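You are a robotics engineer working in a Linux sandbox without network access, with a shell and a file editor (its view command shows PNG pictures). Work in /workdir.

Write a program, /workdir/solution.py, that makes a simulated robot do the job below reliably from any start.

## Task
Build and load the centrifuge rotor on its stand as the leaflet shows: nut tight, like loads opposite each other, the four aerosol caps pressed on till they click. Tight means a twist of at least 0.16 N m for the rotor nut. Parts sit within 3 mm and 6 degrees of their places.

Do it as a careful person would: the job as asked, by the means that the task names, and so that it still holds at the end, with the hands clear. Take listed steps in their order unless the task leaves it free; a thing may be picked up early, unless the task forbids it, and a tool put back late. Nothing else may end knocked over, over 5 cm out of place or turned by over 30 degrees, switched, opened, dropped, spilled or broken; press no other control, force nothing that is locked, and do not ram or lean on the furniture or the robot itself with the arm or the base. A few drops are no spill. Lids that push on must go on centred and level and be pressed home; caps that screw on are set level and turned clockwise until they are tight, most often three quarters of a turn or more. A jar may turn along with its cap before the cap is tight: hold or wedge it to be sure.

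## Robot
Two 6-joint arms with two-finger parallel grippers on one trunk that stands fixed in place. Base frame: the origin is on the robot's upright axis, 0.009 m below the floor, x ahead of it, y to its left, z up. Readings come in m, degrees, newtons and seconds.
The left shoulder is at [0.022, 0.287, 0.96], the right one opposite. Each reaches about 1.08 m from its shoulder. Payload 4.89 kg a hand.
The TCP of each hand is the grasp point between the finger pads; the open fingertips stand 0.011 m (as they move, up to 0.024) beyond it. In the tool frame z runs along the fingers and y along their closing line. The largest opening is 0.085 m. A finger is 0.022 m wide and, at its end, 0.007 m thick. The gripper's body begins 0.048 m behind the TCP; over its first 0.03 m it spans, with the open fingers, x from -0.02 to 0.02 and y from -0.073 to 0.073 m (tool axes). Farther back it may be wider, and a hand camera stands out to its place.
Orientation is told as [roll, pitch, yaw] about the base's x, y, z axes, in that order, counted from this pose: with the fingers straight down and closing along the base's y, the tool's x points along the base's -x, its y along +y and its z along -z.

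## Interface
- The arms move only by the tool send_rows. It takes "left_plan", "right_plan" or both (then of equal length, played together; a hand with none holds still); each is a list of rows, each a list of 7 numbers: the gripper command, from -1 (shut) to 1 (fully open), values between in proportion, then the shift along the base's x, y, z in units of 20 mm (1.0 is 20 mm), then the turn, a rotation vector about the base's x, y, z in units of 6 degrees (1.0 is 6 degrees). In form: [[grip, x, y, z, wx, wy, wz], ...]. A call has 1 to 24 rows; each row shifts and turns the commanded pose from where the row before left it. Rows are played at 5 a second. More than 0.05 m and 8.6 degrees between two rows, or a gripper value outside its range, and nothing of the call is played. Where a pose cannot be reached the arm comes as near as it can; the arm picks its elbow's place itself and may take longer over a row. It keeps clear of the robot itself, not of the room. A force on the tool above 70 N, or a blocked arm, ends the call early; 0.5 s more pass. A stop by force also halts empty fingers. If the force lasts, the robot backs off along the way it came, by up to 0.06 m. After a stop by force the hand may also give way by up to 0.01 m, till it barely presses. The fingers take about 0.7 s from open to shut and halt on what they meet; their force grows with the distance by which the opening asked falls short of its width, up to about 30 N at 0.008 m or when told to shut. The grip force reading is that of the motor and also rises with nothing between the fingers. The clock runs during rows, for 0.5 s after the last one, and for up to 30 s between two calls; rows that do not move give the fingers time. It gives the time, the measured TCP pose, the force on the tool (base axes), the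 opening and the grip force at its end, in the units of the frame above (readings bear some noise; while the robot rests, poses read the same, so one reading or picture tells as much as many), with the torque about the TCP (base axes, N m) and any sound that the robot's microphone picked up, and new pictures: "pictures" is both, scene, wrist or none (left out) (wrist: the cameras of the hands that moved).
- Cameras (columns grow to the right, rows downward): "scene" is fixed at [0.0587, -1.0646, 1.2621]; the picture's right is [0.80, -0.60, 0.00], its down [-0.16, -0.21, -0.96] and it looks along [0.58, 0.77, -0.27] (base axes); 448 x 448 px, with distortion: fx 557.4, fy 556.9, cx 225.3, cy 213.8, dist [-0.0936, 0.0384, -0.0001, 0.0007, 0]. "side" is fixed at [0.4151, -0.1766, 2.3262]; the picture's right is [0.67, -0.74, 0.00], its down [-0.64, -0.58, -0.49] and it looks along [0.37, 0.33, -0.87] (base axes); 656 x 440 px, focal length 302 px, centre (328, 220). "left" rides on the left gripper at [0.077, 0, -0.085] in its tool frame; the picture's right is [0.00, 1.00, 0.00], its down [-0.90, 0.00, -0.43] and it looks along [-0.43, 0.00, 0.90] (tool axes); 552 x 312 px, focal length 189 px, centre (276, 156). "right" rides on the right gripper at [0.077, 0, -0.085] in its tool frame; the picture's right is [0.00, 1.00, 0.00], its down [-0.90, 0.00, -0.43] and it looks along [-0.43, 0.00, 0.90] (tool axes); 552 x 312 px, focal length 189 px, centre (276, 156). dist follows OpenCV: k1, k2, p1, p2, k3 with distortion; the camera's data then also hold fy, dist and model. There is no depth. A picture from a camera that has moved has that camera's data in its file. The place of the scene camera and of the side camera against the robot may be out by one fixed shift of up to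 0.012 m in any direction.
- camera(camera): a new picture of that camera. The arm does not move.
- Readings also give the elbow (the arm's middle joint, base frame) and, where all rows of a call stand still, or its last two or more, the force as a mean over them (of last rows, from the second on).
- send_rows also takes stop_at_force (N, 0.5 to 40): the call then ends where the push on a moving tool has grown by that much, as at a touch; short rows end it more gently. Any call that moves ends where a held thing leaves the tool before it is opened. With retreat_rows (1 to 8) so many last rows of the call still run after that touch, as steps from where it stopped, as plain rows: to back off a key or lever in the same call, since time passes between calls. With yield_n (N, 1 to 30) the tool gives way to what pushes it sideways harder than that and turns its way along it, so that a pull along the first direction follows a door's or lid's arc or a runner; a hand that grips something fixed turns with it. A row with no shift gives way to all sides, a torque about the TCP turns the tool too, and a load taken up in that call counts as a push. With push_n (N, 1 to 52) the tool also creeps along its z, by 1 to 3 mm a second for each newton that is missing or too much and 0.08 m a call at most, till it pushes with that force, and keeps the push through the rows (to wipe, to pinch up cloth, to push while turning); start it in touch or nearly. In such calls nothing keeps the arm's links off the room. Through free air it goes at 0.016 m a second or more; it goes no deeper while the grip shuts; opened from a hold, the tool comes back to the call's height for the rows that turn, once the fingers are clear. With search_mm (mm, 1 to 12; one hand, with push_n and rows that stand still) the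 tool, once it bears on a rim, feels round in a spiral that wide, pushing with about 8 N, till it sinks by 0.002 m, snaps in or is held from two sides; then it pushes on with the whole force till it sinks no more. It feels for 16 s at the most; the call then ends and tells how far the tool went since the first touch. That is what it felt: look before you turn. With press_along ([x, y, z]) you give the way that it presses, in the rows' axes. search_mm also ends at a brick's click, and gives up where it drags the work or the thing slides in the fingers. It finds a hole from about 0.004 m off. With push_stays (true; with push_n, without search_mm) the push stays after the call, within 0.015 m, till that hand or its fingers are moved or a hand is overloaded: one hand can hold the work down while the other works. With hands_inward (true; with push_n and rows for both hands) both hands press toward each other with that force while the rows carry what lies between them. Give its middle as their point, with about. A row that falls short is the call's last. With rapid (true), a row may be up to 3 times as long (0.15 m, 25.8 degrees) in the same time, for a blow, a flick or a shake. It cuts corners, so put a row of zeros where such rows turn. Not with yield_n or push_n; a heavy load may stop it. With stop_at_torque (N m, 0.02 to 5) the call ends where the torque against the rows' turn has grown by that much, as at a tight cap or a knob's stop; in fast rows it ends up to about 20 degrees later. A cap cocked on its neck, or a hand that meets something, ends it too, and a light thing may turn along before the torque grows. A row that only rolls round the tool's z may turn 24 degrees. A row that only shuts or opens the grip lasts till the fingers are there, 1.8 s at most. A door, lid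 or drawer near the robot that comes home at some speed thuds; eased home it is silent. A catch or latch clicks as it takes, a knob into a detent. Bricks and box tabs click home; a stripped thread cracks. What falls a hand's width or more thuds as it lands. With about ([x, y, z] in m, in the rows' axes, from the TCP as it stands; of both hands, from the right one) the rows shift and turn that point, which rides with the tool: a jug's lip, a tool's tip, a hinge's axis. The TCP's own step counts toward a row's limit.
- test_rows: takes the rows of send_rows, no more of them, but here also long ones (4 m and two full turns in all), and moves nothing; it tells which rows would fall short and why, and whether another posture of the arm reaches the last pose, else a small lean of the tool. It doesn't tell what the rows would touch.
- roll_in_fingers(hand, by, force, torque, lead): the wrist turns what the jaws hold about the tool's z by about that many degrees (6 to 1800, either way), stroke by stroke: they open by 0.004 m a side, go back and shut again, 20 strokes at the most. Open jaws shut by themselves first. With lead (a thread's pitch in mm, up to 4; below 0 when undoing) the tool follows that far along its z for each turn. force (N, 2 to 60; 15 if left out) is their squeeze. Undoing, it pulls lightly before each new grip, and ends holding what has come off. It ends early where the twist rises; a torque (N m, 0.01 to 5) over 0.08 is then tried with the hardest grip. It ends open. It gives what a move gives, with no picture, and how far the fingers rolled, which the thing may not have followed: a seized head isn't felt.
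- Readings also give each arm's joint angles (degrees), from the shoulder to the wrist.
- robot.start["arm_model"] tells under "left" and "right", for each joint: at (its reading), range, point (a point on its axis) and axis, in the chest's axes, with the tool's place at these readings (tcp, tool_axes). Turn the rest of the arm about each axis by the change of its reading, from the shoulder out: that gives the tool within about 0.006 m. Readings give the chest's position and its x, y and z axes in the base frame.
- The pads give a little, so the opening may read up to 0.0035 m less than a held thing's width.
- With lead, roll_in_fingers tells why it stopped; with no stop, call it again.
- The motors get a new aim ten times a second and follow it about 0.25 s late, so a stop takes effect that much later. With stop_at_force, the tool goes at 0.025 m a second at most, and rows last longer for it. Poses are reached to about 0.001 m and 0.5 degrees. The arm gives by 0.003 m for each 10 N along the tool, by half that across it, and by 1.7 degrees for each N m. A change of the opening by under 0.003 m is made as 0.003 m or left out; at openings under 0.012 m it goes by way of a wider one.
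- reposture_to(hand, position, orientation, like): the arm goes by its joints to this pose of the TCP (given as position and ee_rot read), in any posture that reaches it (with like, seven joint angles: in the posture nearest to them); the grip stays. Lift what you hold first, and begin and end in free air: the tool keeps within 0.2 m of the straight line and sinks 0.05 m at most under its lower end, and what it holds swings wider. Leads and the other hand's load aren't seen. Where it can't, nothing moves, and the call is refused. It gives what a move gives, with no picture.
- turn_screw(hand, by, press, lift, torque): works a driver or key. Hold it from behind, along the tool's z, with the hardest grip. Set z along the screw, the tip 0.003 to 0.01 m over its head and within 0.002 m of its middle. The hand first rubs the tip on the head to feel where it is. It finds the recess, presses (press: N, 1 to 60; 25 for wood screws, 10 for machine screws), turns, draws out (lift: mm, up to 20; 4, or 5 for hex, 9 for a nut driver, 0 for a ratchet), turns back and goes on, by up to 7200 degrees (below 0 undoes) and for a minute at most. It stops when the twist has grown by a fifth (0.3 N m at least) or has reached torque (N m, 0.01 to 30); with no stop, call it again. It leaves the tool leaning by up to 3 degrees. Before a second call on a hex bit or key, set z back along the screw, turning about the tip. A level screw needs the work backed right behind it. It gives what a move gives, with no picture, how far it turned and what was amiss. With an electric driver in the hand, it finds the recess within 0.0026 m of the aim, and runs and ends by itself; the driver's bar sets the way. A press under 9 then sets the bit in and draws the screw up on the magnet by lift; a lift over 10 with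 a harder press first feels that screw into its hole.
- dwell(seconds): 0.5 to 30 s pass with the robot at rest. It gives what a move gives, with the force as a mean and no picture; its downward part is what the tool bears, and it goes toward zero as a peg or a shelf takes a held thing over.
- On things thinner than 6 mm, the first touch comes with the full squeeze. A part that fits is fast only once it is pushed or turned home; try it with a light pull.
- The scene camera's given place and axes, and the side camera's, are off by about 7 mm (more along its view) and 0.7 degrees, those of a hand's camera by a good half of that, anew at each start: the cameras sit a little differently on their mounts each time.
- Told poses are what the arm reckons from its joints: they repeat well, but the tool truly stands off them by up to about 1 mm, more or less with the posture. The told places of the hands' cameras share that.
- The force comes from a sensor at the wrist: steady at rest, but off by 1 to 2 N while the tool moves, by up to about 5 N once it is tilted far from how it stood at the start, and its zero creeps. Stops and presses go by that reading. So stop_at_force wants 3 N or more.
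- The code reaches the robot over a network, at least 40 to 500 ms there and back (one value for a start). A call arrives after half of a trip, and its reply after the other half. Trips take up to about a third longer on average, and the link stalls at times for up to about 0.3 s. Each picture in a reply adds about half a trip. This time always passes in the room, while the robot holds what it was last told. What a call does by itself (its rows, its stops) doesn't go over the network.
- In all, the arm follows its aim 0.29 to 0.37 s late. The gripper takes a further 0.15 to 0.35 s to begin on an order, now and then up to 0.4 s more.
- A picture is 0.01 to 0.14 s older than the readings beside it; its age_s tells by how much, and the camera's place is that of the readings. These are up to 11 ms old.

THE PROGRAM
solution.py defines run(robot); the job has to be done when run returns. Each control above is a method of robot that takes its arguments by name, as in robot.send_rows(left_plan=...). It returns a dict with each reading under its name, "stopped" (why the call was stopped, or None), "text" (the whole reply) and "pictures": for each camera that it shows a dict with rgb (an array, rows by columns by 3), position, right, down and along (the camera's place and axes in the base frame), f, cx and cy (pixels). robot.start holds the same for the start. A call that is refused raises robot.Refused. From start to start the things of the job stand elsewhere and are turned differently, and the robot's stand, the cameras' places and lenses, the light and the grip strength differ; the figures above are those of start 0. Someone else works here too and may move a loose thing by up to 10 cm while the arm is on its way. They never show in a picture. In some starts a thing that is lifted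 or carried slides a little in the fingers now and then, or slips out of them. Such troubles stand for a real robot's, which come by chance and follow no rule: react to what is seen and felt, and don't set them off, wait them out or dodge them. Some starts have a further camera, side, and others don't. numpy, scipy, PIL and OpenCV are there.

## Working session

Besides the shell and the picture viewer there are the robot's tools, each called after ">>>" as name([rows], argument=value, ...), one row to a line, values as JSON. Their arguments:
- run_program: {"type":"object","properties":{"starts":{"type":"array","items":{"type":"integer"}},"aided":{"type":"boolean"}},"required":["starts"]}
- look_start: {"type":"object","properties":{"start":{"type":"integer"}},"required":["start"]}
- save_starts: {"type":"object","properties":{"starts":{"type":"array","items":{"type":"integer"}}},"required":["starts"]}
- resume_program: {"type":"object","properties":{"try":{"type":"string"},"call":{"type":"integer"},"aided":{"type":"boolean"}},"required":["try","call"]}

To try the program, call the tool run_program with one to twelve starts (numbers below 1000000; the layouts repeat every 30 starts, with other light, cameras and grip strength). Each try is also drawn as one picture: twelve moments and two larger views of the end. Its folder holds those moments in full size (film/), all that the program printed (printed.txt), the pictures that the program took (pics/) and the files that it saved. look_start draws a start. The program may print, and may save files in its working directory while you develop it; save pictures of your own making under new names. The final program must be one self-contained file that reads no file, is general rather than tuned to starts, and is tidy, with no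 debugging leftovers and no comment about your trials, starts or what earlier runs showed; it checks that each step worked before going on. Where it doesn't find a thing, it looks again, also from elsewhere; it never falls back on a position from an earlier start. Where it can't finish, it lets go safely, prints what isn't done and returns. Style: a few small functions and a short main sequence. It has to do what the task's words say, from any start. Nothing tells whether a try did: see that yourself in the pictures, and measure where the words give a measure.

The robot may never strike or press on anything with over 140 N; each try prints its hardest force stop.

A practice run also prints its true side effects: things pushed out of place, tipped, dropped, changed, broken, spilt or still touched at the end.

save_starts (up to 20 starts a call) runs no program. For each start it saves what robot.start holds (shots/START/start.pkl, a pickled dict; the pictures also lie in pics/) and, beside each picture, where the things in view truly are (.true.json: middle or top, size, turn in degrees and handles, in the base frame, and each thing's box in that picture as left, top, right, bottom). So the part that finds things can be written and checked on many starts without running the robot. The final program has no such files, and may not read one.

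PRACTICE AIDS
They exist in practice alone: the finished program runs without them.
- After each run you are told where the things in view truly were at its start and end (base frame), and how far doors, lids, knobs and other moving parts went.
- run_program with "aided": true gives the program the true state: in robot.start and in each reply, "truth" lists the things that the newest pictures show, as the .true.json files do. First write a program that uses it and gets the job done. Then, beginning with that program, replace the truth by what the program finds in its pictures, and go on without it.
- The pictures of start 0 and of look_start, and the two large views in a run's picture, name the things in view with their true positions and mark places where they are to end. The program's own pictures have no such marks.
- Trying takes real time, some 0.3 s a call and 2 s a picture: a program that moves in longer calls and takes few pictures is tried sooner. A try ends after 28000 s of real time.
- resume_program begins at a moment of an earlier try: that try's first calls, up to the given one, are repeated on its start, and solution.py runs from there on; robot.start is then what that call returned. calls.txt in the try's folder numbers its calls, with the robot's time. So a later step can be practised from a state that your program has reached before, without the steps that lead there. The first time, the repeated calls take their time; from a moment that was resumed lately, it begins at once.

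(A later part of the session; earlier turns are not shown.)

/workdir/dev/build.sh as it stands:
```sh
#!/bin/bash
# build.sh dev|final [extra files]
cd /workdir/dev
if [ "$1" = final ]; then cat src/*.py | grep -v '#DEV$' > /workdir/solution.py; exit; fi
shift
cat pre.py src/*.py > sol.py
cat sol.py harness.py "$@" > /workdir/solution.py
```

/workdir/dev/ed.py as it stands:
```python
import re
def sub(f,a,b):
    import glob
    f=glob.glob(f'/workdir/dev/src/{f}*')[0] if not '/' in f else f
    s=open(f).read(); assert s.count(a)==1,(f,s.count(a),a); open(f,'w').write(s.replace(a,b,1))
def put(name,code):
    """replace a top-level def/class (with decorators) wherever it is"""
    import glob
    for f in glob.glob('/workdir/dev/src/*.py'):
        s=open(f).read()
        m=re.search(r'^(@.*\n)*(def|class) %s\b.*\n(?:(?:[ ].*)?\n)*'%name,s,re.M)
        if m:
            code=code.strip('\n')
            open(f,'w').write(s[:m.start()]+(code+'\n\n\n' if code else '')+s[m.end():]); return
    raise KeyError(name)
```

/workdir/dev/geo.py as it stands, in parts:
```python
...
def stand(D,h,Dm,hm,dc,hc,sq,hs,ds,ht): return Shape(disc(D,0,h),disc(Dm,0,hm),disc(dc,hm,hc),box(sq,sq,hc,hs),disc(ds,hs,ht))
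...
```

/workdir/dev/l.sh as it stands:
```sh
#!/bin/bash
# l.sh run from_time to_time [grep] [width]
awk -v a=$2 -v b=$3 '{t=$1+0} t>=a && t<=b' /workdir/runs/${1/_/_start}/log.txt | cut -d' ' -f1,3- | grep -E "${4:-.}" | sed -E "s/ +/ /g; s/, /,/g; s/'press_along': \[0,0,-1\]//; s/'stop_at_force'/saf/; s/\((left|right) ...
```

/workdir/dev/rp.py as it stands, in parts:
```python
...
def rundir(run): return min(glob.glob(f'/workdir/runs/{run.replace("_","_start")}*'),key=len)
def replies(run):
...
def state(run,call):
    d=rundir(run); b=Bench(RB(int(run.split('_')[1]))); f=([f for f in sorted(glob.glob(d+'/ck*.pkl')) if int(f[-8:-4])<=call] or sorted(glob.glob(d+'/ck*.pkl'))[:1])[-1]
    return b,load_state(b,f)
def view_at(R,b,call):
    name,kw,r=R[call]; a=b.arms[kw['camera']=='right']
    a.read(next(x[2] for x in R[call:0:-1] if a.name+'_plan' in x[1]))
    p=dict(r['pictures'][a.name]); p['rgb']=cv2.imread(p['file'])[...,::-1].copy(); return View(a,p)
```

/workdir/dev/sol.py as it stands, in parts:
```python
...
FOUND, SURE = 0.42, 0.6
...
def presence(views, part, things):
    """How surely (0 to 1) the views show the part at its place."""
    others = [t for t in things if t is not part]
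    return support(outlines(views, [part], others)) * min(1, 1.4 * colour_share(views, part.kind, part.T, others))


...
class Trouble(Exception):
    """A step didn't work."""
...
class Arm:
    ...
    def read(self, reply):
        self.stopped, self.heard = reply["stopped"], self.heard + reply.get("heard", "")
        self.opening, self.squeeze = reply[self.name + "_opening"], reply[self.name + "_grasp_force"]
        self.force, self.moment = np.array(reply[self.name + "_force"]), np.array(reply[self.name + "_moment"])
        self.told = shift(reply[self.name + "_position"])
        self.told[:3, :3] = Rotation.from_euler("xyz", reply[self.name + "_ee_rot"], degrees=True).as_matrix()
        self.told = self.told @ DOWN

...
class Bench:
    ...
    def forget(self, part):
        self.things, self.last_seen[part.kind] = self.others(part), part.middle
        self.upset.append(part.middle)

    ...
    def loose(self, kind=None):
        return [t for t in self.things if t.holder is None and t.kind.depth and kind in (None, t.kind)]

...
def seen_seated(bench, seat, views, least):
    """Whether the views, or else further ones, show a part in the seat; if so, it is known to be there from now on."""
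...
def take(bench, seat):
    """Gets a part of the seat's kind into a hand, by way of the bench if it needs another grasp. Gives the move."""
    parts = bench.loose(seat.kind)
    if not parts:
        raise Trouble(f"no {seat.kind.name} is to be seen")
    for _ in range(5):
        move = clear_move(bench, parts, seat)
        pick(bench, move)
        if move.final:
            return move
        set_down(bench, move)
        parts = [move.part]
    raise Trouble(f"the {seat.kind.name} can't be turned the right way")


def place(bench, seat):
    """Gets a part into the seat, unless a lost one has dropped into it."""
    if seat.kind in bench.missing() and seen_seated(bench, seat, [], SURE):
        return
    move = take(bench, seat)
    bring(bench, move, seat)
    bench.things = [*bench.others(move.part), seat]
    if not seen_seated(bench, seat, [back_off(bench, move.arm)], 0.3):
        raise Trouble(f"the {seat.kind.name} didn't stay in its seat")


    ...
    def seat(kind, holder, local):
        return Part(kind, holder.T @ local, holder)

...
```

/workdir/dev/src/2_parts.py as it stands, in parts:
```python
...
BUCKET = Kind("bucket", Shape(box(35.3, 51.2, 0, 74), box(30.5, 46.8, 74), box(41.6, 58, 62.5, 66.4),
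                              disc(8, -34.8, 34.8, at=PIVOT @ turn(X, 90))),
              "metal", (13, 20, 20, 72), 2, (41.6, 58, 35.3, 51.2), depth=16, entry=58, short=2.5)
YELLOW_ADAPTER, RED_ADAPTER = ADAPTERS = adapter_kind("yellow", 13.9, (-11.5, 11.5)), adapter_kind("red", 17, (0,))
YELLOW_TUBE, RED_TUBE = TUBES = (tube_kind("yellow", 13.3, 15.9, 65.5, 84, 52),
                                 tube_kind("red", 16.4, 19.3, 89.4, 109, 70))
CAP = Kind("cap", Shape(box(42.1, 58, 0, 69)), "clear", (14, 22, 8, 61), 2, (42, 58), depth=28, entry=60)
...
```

View /tmp/a.png

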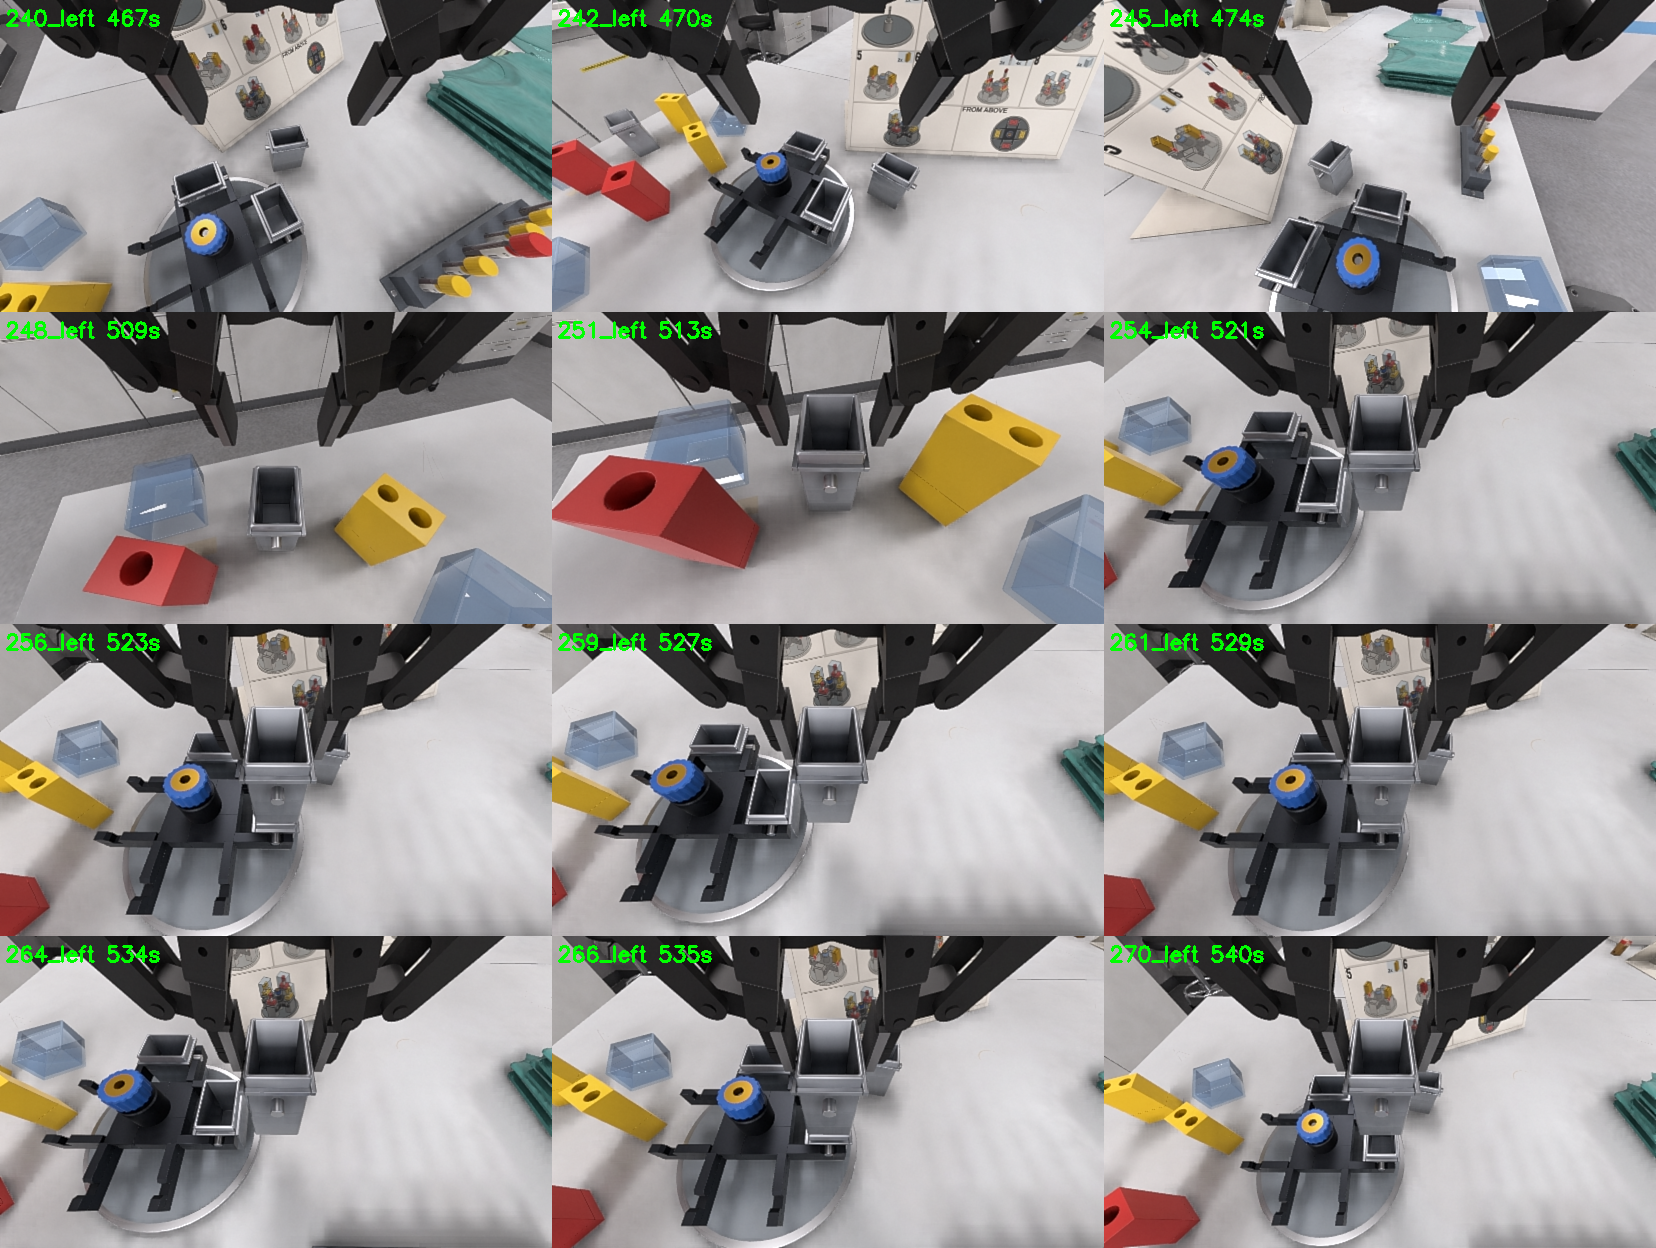

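```bash
cd /workdir/dev; sed -n 100,246p src/6_plan.py; python3 - <<'E'
import glob,re,collections,numpy as np
S=collections.defaultdict(list)
for f in glob.glob('/workdir/runs/02[3-8]_start*/log.txt'):
    for m in re.finditer(r'\] seated ([a-z ]+) ([\d.]+)',open(f).read()): S[m[1]].append(float(m[2]))
for k,v in S.items(): print(k,len(v),np.percentile(v,[0,2,10,50]).round(2))
E
```

```text
def hold_costs(arms, kind, every, poses, things, skew=0, hover=HOVER):
    """For each pose of a part, arm and grasp: how awkward it is, and under which of the part's symmetries."""
    tools = np.array(poses)[:, None, None] @ symmetries(kind) @ np.array([g.T for g in every])[:, None]
    tools, play = spun(tools, PADS, skew), FINGER_PLAY + WIDER_PER_DEGREE * abs(skew)
    widths, surcharges = np.array([(g.width, g.cost) for g in every]).T[..., None]
    lean, sideways = np.degrees(np.arccos(np.clip(-tools[..., 2, 2], -1, 1))), abs(tools[..., 2, 1])
    fair = (lean < 62) & (sideways < (0.75 if kind.folds else 0.3)) & (widths + play < WIDE + 0.006)
    costs = np.full((len(arms), *lean.shape), np.inf)
    for (cost, arm), width in product(zip(costs, arms), {g.width for g in every}):
        able, room = fair & (widths == width), np.ones(lean.shape)
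        able[able] = arm.reaches(raised(tools[able], hover))
        for rise, opening in ((0, width + play), (0, width), (0.035, width + play)):
            room[able] = np.minimum(room[able], clearance(arm, raised(tools[able], rise), min(opening, WIDE), things))
            able &= room > 0
        q = arm.joints(tools[able])
        strain = (lean[able] / 50) ** 2 + (q[:, 5] / 170) ** 6 + (16 / q[:, 2]) ** 2 + abs(q[:, 5]) / 600
        cost[able] = strain + 0.001 / (room[able] + 0.001) + arm.reluctance(tools[able])
    costs += surcharges + sideways
    return costs.min(3).transpose(1, 0, 2), costs.argmin(3).transpose(1, 0, 2)


def pick_costs(arms, part, things, skews):
    """As hold_costs for a part where it is, with the skew between it and the closing fingers."""
    every = grasps(part.kind)
    costs, turns = zip(*(hold_costs(arms, part.kind, every, [part.T], things, skew, 0.05) for skew in skews))
    costs = np.concatenate(costs) + np.sqrt(np.abs(skews))[:, None, None]
    return costs.min(0), np.choose(costs.argmin(0), np.concatenate(turns)), np.take(skews, costs.argmin(0))


def can_pick(bench, part, things, skews=SKEWS):
    return np.isfinite(pick_costs(bench.arms, part, [t for t in things if t is not part], skews)[0]).any()


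def lane_to(bench, part, things):
    """The patches of the bench that an arm is low over while it takes the part from among the things."""
    costs, turns, skews = pick_costs(bench.arms, part, things, SKEWS)
    a, g = np.unravel_index(costs.argmin(), costs.shape)
    tool = spun(part.T @ symmetries(part.kind)[turns[a, g]] @ grasps(part.kind)[g].T, PADS, skews[a, g])
    wrist = bench.arms[a].links(bench.arms[a].joints(tool[None]))[1][0]
    hand = apply(tool, np.linspace(0 * Z, -HAND * Z, 4))
    return [Part(PATCH, shift([x, y, 0])) for x, y, z in (*wrist, *hand) if z < 0.16]


def free_spots(bench, kind, things):
    """Roomy places among those the parts came from, handy for one arm, the other, and both."""
    cells = grid(BENCH_X[::3], BENCH_Y[::3], [0.01])
    cells = cells[[bench.margin(cell) > 0.01 for cell in cells]]
    room = np.min([t.distance(cells) for t in things], 0)
    fits = room > kind.shape.radius + 0.008
    cells, room = cells[fits], np.minimum(room[fits], 0.11)
    stretch = [np.maximum(norm((cells - arm.shoulder)[:, :2], axis=1) - 0.78, 0) for arm in bench.arms]
    aside = 0.1 * norm(cells - bench.stand.middle, axis=1)
    best = {np.argmax(room - s - aside) for s in (*stretch, sum(stretch))} if len(cells) else ()
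    return [cells[i] * [1, 1, 0] for i in best]


def resting_places(bench, kind, things):
    """Poses in which a part can be set down for a while."""
    return [shift(spot) @ turn(Z, yaw) @ rest for spot in free_spots(bench, kind, things)
            for rest in kind.rests[int(kind in TUBES):]
            for yaw in range(0, 360 if abs(rest[2, 2]) < 0.5 else 360 // (kind.folds or 360), 30)]


def plan_move(bench, part, goals, stops=(), skews=STRAIGHT):
    """The first move that gets a part to one of the goals, a low one if it can: straight there, or to a stop."""
    kind, things, poses = part.kind, bench.others(part), [*goals, *stops]
    if part.holder:
        arms, every = [part.holder], [Grasp(inv(part.local), part.holder.opening, 0, 0)]
        first = first_turns = skews = np.zeros((1, 1), int)
    else:
        arms, every = bench.arms, grasps(kind)
        first, first_turns, skews = pick_costs(arms, part, things, skews)
    costs, turns = hold_costs(arms, kind, every, poses, things)
    flat = costs.reshape(len(poses), -1)
    legs = np.array([(row + flat).min(1) for row in flat]) + 3
    onward = np.r_[[400 * (goal[2, 3] - goals[0][2, 3]) for goal in goals], np.full(len(stops), np.inf)]
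    for _ in range(3):
        onward = np.minimum(onward, (legs + onward).min(1))
    total = 3 + first + costs + onward[:, None, None]
    stop, a, g = np.unravel_index(total.argmin(), total.shape)
    start, end = part.T @ symmetries(kind)[first_turns[a, g]], poses[stop] @ symmetries(kind)[turns[stop, a, g]]
    return Move(total.min(), arms[a], part, every[g], start, skews[a, g], end, stop < len(goals))


def best_move(bench, parts, seat):
    """The first move that gets one of the parts into the seat, without a stop unless that is awkward."""
    goals = [raised(seat.T, seat.kind.short + more) for more in ((0, 0.007) if seat.kind.short else (0,))]
    moves = [plan_move(bench, part, goals) for part in parts]
    if min(move.cost for move in moves) > 7:
        moves = [plan_move(bench, part, goals, resting_places(bench, part.kind, bench.others(part))) for part in parts]
    move = min(moves, key=FIRST)  #DEV
    note("plan", move.part.kind.name, move.cost, move.arm.name, (round(move.grasp[1] * 1000), move.grasp[2], int(move.skew)), move.start[:3, 3], move.goal[:3, 3], move.final)  #DEV
    return min(moves, key=FIRST)


def lifted(arm, T, height):
    """The pose raised to a height, and drawn in as far as the arm needs to reach it."""
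    inward = unit((arm.shoulder - T[:3, 3]) * [1, 1, 0])
    tries = np.array([shift(d * inward) @ raised(T, max(height - T[2, 3], 0)) for d in np.arange(0, 0.2, 0.004)])
    return tries[arm.reaches(tries).argmax()]


def sweep(arm, A, B):
    """Poses from A to B with the joints turning evenly, one for each row."""
    qa, qb = arm.joints(np.array([A, B]))
    fine = arm.links(np.linspace(qa, qb, 9))[0]
    size = max(max(norm(move) / 0.038, norm(spin) / 8) for move, spin in map(gap, fine, fine[1:]))
    return arm.links(np.linspace(qa, qb, int(np.ceil(8 * size - 0.02)) + 1))[0][1:]


def route(arm, start, goal, opening, things, held=None):
    """The lowest way from start to goal that keeps well clear of the things."""
    def climb(T, height):
        return [lifted(arm, T, h) for h in (*np.arange(T[2, 3], height, 0.07), height)]

    start, end = lifted(arm, start, 0), lifted(arm, goal, 0)
    if not arm.reaches([start, end]).all():
        raise Trouble("a pose is out of reach")
    ends = clearance(arm, np.array([start, end]), opening, things, held)
    best, shortfall = None, np.inf
    for height in np.arange(min(start[2, 3], end[2, 3]), 0.42, 0.03):
        corners = climb(start, height) + climb(end, height)[::-1]
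        if arm.reaches(corners).all():
            way = np.concatenate([[start]] + [sweep(arm, A, B) for A, B in zip(corners, corners[1:])])
            q = arm.joints(way)
            dense = arm.links(np.concatenate([q[:-1] + t * np.diff(q, axis=0) for t in (0.33, 0.67)] + [q]))[0]
            wanted = np.min([room + 0.15 * norm(dense[:, :3, 3] - T[:3, 3], axis=1) - 0.002
                             for room, T in zip(ends, (start, end))] + [np.full(len(dense), 0.018)], 0)
            room = clearance(arm, dense, opening, things, held)
            missing = norm(np.maximum(wanted - room, 0), 4)
            if missing < shortfall and room.min() > min(0, ends.min() - 0.001):
                best, shortfall = [*way[1:-1], goal], missing
            if shortfall <= 0:
                break
    if best is None:
        raise Trouble("there is no clear way for the arm")
    return best


def camera_pose(point, distance, elevation, azimuth, row=110):
    """The tool pose from which its camera sees the point in the given row of the picture."""
    slant = 25.5 + np.degrees(np.arctan((row - 156) / 189))
    sight = shift(point) @ turn(Z, azimuth) @ turn(Y, elevation - 90) @ shift(distance * Z)
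    return sight @ turn(Y, slant) @ DOWN @ shift([-0.077, 0, 0.085])


cross 50 [0.57 0.6  0.66 0.74]
nut 50 [0.52 0.58 0.66 0.74]
bucket 220 [0.13 0.18 0.52 0.77]
yellow adapter 113 [0.   0.   0.   0.94]
red adapter 94 [0.32 0.56 0.71 0.88]
red tube 92 [0.39 0.52 0.61 0.76]
yellow tube 184 [0.36 0.43 0.51 0.69]
cap 184 [0.36 0.4  0.49 0.66]
```

```bash
cd /workdir/dev; python3 - <<'E'
from ed import *
sub('8_','''    parts = bench.loose(seat.kind)
    if not parts:
''','''    in_the_way = [part for part in bench.loose(seat.kind) if norm((part.middle - bench.stand.middle)[:2]) < 0.11]
    parts = in_the_way or bench.loose(seat.kind)
    if not parts:
''')
E
./build.sh dev; cat > h11.py <<'E'
from rp import *
import re,collections
from multiprocessing import Pool
sol.snap=lambda *a:None
def one(run):
    log=open(rundir(run)+'/log.txt').read(); R=replies(run); out=[]
    for c,name in re.findall(r'checkpoint call (\d+) (\w+ tube|cap|bucket|\w+ adapter|nut)',log):
        c=int(c)
        if R[c][0]!='camera': continue
        b,seats=state(run,c); v=view_at(R,b,c)
        for s in seats:
            if s.kind.name==name and s not in b.things:
                things=b.things; b.things=[*things,s]; out.append((name,float(presence([v],s,b.things)))); b.things=things
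    return out
with Pool(2) as p: L=sum(p.map(one,[f'028_{k}' for k in range(133,145)]+[f'027_{k}' for k in range(121,133)]),[])
for k in set(n for n,_ in L): v=[s for n,s in L if n==k]; print(k,len(v),np.percentile(v,[50,90,98,100]).round(2))
E
OMP_NUM_THREADS=1 python3 h11.py
```

```text
yellow adapter 78 [0. 0. 0. 0.]
yellow tube 216 [0.02 0.24 0.31 0.35]
red adapter 72 [0.   0.   0.   0.04]
bucket 272 [0.18 0.27 0.32 0.4 ]
red tube 65 [0.04 0.24 0.32 0.35]
cap 217 [0.   0.05 0.13 0.25]
nut 26 [0. 0. 0. 0.]
```

```bash
cd /workdir/dev; python3 - <<'E'
from ed import *
sub('8_','''seen_seated(bench, seat, [], SURE)''','''seen_seated(bench, seat, [], 0.5)''')
E
cat res.sh build.sh; cat harness.py | sed -n '1,200p' | grep -n -A60 "def load_state"; grep "checkpoint" ../runs/028_start133/log.txt | awk '{printf "%s:%s ", $6,$7}'
```

```text
#!/bin/bash
# res.sh 012_63 363 : dev build that resumes from that checkpoint
cd /workdir/dev
python3 -c "print('CKCALL, CK =', $2, ',', open('/workdir/runs/${1/_/_start}/ck%04d.pkl' % $2, 'rb').read())" > /tmp/ck.py
./build.sh dev /tmp/ck.py ${@:3}
#!/bin/bash
# build.sh dev|final [extra files]
cd /workdir/dev
if [ "$1" = final ]; then cat src/*.py | grep -v '#DEV$' > /workdir/solution.py; exit; fi
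shift
cat pre.py src/*.py > sol.py
cat sol.py harness.py "$@" > /workdir/solution.py
34:fetch 34:cross 48:nut 115:bucket 130:bucket 145:bucket 160:bucket 174:yellow 188:yellow 202:red 216:red 230:red 245:yellow 261:yellow 275:yellow 290:yellow 304:red 318:cap 335:cap 355:cap 374:cap 409:level 
```

```bash
cd /workdir/dev; cat harness.py | tail -60; grep -n -A22 "def load_state" pre.py
```

```text
class Logged:
    SKIP = ("left joints allow", "right joints allow", "time", "left_", "right_", "chest", "stopped")
    def __init__(s, robot): s._r = robot; s.start = robot.start; s.Refused = robot.Refused; s.seen = set()
    def __getattr__(s, name):
        def call(**kw):
            CALLS[0] += 1
            r = getattr(s._r, name)(**kw); CLOCK[0] = r.get("time", CLOCK[0])
            rec = dict(r); rec["pictures"] = {k: {a: b for a, b in p.items() if a != "rgb"} for k, p in r.get("pictures", {}).items()}
            with open("replies.pkl", "ab") as f: pickle.dump((name, kw, rec), f)
            if name != "camera":
                h = "left" if "left_plan" in kw or kw.get("hand") == "left" else "right"
                rows = kw.get(h + "_plan", []); opts = {k: v for k, v in kw.items() if not k.endswith("_plan")}
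                extra = [l for l in r["text"].split("\n") if l.strip() and not l.startswith(s.SKIP) and (l not in s.seen or "so far" not in l)]
                s.seen.update(extra)
                note(f"  #{CALLS[0]} {h[0]}{len(rows)}", opts or "", np.array(r[h + "_position"]), r[h + "_ee_rot"], "F", r[h + "_force"], "M", r[h + "_moment"], "o", r[h + "_opening"], r[h + "_grasp_force"], "STOP " + r["stopped"].split(";")[0][11:].replace("the force on the tool changed by as much as was asked", "touch") if r["stopped"] else "", *extra)
            if os.path.exists("/workdir/dev/ABORT"): raise SystemExit("aborted")
            return r
        return call


SEATS = []
_survey, _list_seats, _fetch, _install, _level, _recover = survey, list_seats, fetch_early, install, level_buckets, recover
def survey(bench):
    SEATS[:] = restore(bench) or []
    if not SEATS: _survey(bench)
def list_seats(bench):
    SEATS[:] = SEATS or _list_seats(bench)
    return SEATS
def again(bench):
    if getattr(bench, "ckname", "") == "recover":
        bench.ckname = ""; raise Trouble("resumed")
def fetch_early(bench, seats):
    if seats[0] not in bench.things: again(bench); checkpoint(bench, seats, "fetch"); _fetch(bench, seats)
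def install(bench, seat):
    if seat in bench.things and (seat.fast or seat.kind not in (NUT, CAP)): return
    again(bench); checkpoint(bench, SEATS, seat.kind.name); _install(bench, seat)
def level_buckets(bench):
    again(bench); checkpoint(bench, SEATS, "level"); _level(bench)
def recover(bench):
    if SEATS: checkpoint(bench, SEATS, "recover")
    _recover(bench)
_run = run
def run(robot):
    import traceback
    LOG[0] = open("log.txt", "w"); CLOCK[0] = robot.start["time"]
    try: _run(Logged(robot))
    except BaseException:
        note(traceback.format_exc()); print(traceback.format_exc()[-300:])
    import resource
    note("END maxrss", resource.getrusage(resource.RUSAGE_SELF).ru_maxrss // 1024)
34:def load_state(bench, f):
35-    d = pickle.loads(f) if isinstance(f, bytes) else pickle.load(open(f, "rb")); every = [Part(kinds()[r[0]], r[1]) for r in d["rows"]]
36-    for p, r in zip(every, d["rows"]): p.holder = None if r[2] is None else bench.arms[r[2] == "right"] if isinstance(r[2], str) else every[r[2]]; vars(p).update(r[3])
37-    bench.things, bench.area = every[:d["n"]], d["area"]; bench.stand = next(t for t in every if t.kind is STAND)
38-    for a, v in zip(bench.arms, d["arms"]): vars(a).update(v)
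39-    bench.upset, bench.ckname = d.get("upset", []), d.get("name")
40-    bench.last_seen = {kinds()[k]: v for k, v in d.get("last", {}).items()}
41-    return [every[i] for i in d["seats"]]
42-CK = None
43-def restore(bench):
44-    st = bench.arms[0].robot.start
45-    if st["time"] < 1: return None
46-    note("restoring", pickle.loads(CK)["time"], st["time"], *[a.told[:3, 3] - v["told"][:3, 3] for a, v in zip(bench.arms, pickle.loads(CK)["arms"])])
47-    CALLS[0] = CKCALL
48-    return load_state(bench, CK)
49-
50-
```

```bash
cd /workdir/dev; cat > x_seat.py <<'E'
_place, DONE = place, set()
def place(bench, seat):
    _place(bench, seat)
    if seat.kind not in DONE and seat.kind in (BUCKET, RED_ADAPTER, YELLOW_TUBE, CAP):
        DONE.add(seat.kind); bench.forget(seat); raise Trouble("TEST: forgot the " + seat.kind.name)
E
./res.sh 028_133 130 x_seat.py; cat ../runs/028_start133/calls.txt | sed -n 130p
```

```text
130 314.1 s camera
```

>>> resume_program(try="028_start133", call=130)

```text
start 133: the program ran to its end; ended at 1234 s after 351 calls; force stops 0; side effects: none; picture: runs/030_start133/film.png
truly, at the start (base frame, m): rotor stand middle [0.856, -0.032, 0.79], turned 171.0 degrees; rotor cross middle [0.88, -0.265, 0.758], turned -176.0 degrees; rotor bucket middle [0.886, 0.138, 0.772], turned -91.0 degrees; yellow tube adapter middle [0.782, 0.165, 0.777], turned -110.0 degrees; short yellow sample tube middle [0.667, -0.211, 0.781], turned -91.0 degrees; short yellow sample tube middle [0.666, -0.249, 0.781], turned -91.0 degrees; rotor bucket middle [0.812, 0.262, 0.772], turned 153.0 degrees; red tube adapter middle [0.973, 0.145, 0.777], turned 64.0 degrees; long red sample tube middle [0.665, -0.287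, 0.794], turned -91.0 degrees; rotor bucket middle [0.621, 0.183, 0.772], turned 158.0 degrees; yellow tube adapter middle [0.898, 0.351, 0.777], turned -75.0 degrees; short yellow sample tube middle [0.664, -0.325, 0.781], turned -91.0 degrees; short yellow sample tube middle [0.663, -0.363, 0.781], turned -91.0 degrees; rotor bucket middle [0.796, 0.372, 0.772], turned -138.0 degrees; red tube adapter middle [0.683, 0.372, 0.777], turned -133.0 degrees; long red sample tube middle [0.662, -0.401, 0.794], turned -91.0 degrees
truly, at the end (base frame, m): rotor stand middle [0.834, -0.012, 0.79], turned 175.0 degrees; rotor cross middle [0.834, -0.013, 0.808], turned 174.0 degrees; rotor bucket middle [0.663, 0.066, 0.772], turned -120.0 degrees; yellow tube adapter middle [0.782, 0.165, 0.777], turned -110.0 degrees; short yellow sample tube middle [0.667, -0.211, 0.781], turned -91.0 degrees; short yellow sample tube middle [0.666, -0.249, 0.781], turned -91.0 degrees; rotor bucket middle [0.812, 0.262, 0.772], turned 153.0 degrees; red tube adapter middle [0.973, 0.145, 0.777], turned 64.0 degrees; long red sample tube middle [0.665, -0.287, 0.794], turned -91.0 degrees; rotor bucket middle [0.905, -0.021, 0.786], turned 174.0 degrees; yellow tube adapter middle [0.898, 0.351, 0.777], turned -75.0 degrees; short yellow sample tube middle [0.664, -0.325, 0.781], turned -91.0 degrees; short yellow sample tube middle [0.663, -0.363, 0.781], turned -91.0 degrees; rotor bucket middle [0.796, 0.372, 0.772], turned -138.0 degrees; red tube adapter middle [0.683, 0.372, 0.777], turned -133.0 degrees; long red sample tube middle [0.662, -0.401, 0.794], turned -91.0 degrees
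Gave up: the bucket doesn't go in. Not done: bucket, bucket, bucket, yellow adapter, yellow adapter, red adapter, red adapter, red tube, yellow tube, yellow tube, yellow tube, yellow tube, red tube, cap, cap, cap, cap, levelling
```

```bash
cd /workdir/dev; ./l.sh 030_133 330 450 "" 170 | head -60
```

```text
331s #137 l1 [883.7 138. 816.4] [-0.1,-10.2,-1.9] F [-0.8,0.2,0.1] o 0.042 33.7 
333s #138 l7 [873.3 92.9 907.8] [-0.1,-5.8,-8.5] F [-0.4,-0.4,-1.8] o 0.042 34.6 
335s #140 l4 [865.6 38.6 908.9] [-0.3,-10.2,-8.5] F [-0.8,-0.2,-0.7] o 0.042 34.9 
335s hold 0.863 [-0.2 -0.4 -0.1] [-0.0,0.1,-0.2] 0.774 [-0.4 -0.5 0.5] [-0.0,0.2,-0.1] 
335s [3] held
335s [4] target cross [0.2 0.8 0. ] [0.0,0.0,0.0] 0.739
335s room 7.6 0.285
341s #142 l15 {saf: 4} [865.6 39.7 831.4] [-0.3,-10.2,-8.5] F [-0.5,-0.4,-0.5] o 0.042 34.7 
341s lowered [ 0.2 -0.3 -1. ] [-0.2,0.1,0.1]
342s #143 l1 [865.6 39.6 831.4] [0.2,-10.4,-8.5] F [-0.7,-0.2,0.1] o 0.0533 0 
344s #144 l3 [875.1 38.3 877.5] [0.2,-10.3,-8.5] F [-1.0,0.0,-0.1] o 0.0533 0 
344s [5] target cross [ 0.1 -0.1 0. ] [0.0,0.0,0.1] 0.782
344s [6] seated bucket 0.838
344s !! TROUBLE TEST: forgot the bucket
344s == checkpoint call 145 recover
346s #146 l4 [875. 38.3 962.2] [0.2,-10.4,-8.5] F [-0.5,0.0,-0.3] o 0.0533 0.1 
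347s #147 l3 [881.4 32. 960.7] [0.3,-7.4,-25.5] F [-0.4,-0.1,0.2] o 0.0852 0.1 
349s #149 l7 [851. 30.6 961.4] [-0.2,-17.4,24.7] F [-0.5,0.8,-0.2] o 0.0852 0.2 
352s #151 l13 [863.1 57. 960.7] [0.0,-17.6,-75.4] F [-0.6,-1.7,-0.4] o 0.0852 0.1 
352s found bucket 0.612 1 [873.6 41.3 37. ] [ 0. 0. 1000.]
352s rivals bucket 0.612 0.614 0.393 0.348 0.646
352s [7] again []
352s == checkpoint call 152 bucket
352s plan bucket 5.22 left (42,40,0) [873.6 41.3 0. ] [868.1 38.7 16.1] True
361s #153 l10 [882.2 40.2 879.6] [-0.2,-40.1,-8.7] F [-1.1,0.5,-0.1] o 0.0533 0.1 
361s [8] pick bucket [-0.1 -0.5 -0. ] [ 0. 0. -120.7] 0.446
362s #155 l1 [866.4 41.7 851.4] [-0.1,-40.0,-8.7] F [-2.0,0.1,-0.3] o 0.0533 0.1 
364s #156 l1 {saf: 4} [866.2 41.5 816.7] [0.0,-40.0,-8.7] F [-1.9,-0.1,-0.2] o 0.0533 0 
364s [9] close [ 0. -1.3 -0. ] [ 0. 0. 1020.] 0.43
367s #158 l1 [866.3 40.5 817.1] [-0.4,-39.9,-9.1] F [-3.8,-3.5,-0.2] o 0.042 34.8 
370s #159 l7 [871. 94.4 908.3] [0.0,-23.8,-10.2] F [-1.4,-0.2,-1.8] o 0.042 33 
371s #161 l5 [860.9 40. 908.1] [-0.4,-39.8,-10.0] F [-2.4,0.0,-1.6] o 0.042 33.1 
371s hold 0.327 [ 0.5 -0.4 0. ] [0.0,0.8,-0.1] 0.366 [ 1.7 0.1 -2.5] [-0.1,9.4,0.0] SLID
371s [10] held
371s [11] target cross [-0.6 -0.6 0. ] [0.0,0.0,0.5] 0.22
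371s room 7.63 9.39
376s #163 l16 {saf: 4} [861.6 39.2 877.7] [-0.4,-49.1,-9.4] F [-2.8,0.2,-0.1] o 0.042 32.8 STOP row 9 : touch
376s lowered [ 0.1 0.4 46.1] [0.2,0.1,0.0]
393s #164 l3 {push 4.4,,'search_mm': 4} [860.8 36.2 875.1] [-0.3,-49.3,-5.6] F [-2.1,0.3,-0.1] o 0.042 32.7 the left tool went since the first touch: [-0.0008,-0.0031,-0.
393s eased [-0.4 -2.2 43.5] [0.2,-0.1,3.9]
395s #165 l6 [871.1 93.1 906.2] [-0.6,-30.2,-9.3] F [-1.8,0.0,-1.6] o 0.042 33 
397s #167 l5 [861.4 38.9 907.2] [-0.6,-49.3,-9.3] F [-2.6,-0.2,-1.0] o 0.042 33.1 
397s hold 0.429 [ 0.3 -0.5 0. ] [-0.0,0.8,-0.1] 0.416 [-7.4 -0.1 -0.9] [0.2,8.7,-0.2] 
397s [12] held
397s [13] target cross [0.9 0.3 0. ] [0.0,0.0,0.4] 0.236
397s room 8.86 10.1
397s !! TROUBLE the bucket has slid too far in the fingers
397s == checkpoint call 168 recover
399s #169 l3 [861.7 39.3 964.8] [-0.6,-49.1,-9.3] F [-2.5,0.0,-1.6] o 0.042 33.6 
399s hold 0.421 [-0.2 -0.1 -0. ] [0.1,0.1,-0.0] 0.484 [-13. 0.1 -7.2] [0.2,-5.8,-0.2] SLID
399s plan aside bucket 3.85 left (42,0,0) [876.1 36.1 163.6] [665. 70. 0.] False
403s #171 l10 [656.9 75.3 832.2] [-0.2,-44.3,-31.6] F [-1.8,-0.8,-1.2] o 0.042 32.7 
403s hold 0.562 [-0.4 0.1 -0.1] [0.2,-0.0,-0.2] 0.446 [-1.7 -0. 3.5] [0.1,3.0,-0.1] 
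403s [14] down
406s #173 l9 {saf: 4} [657.1 75.2 804.3] [0.6,-44.5,-32.1] F [-2.0,-0.5,1.1] o 0.042 33 STOP row 9 : touch
406s lowered [0.3 0.2 2.5] [0.0,-0.4,-0.1]
408s #174 l1 [657.1 75.3 804.2] [0.6,-44.5,-32.1] F [-2.3,-0.8,0.1] o 0.0528 0 
409s #175 l3 [663.3 70.9 856. ] [0.6,-44.5,-32.1] F [-2.2,-0.9,-0.9] o 0.0528 0.1 
412s #177 l12 [874.6 32.9 960.9] [0.0,-7.1,-25.3] F [-0.4,-0.4,0.0] o 0.0847 0 
415s #179 l7 [843.8 31.4 961.1] [-0.3,-17.2,24.8] F [-0.7,0.3,-0.4] o 0.0847 0.2 
```

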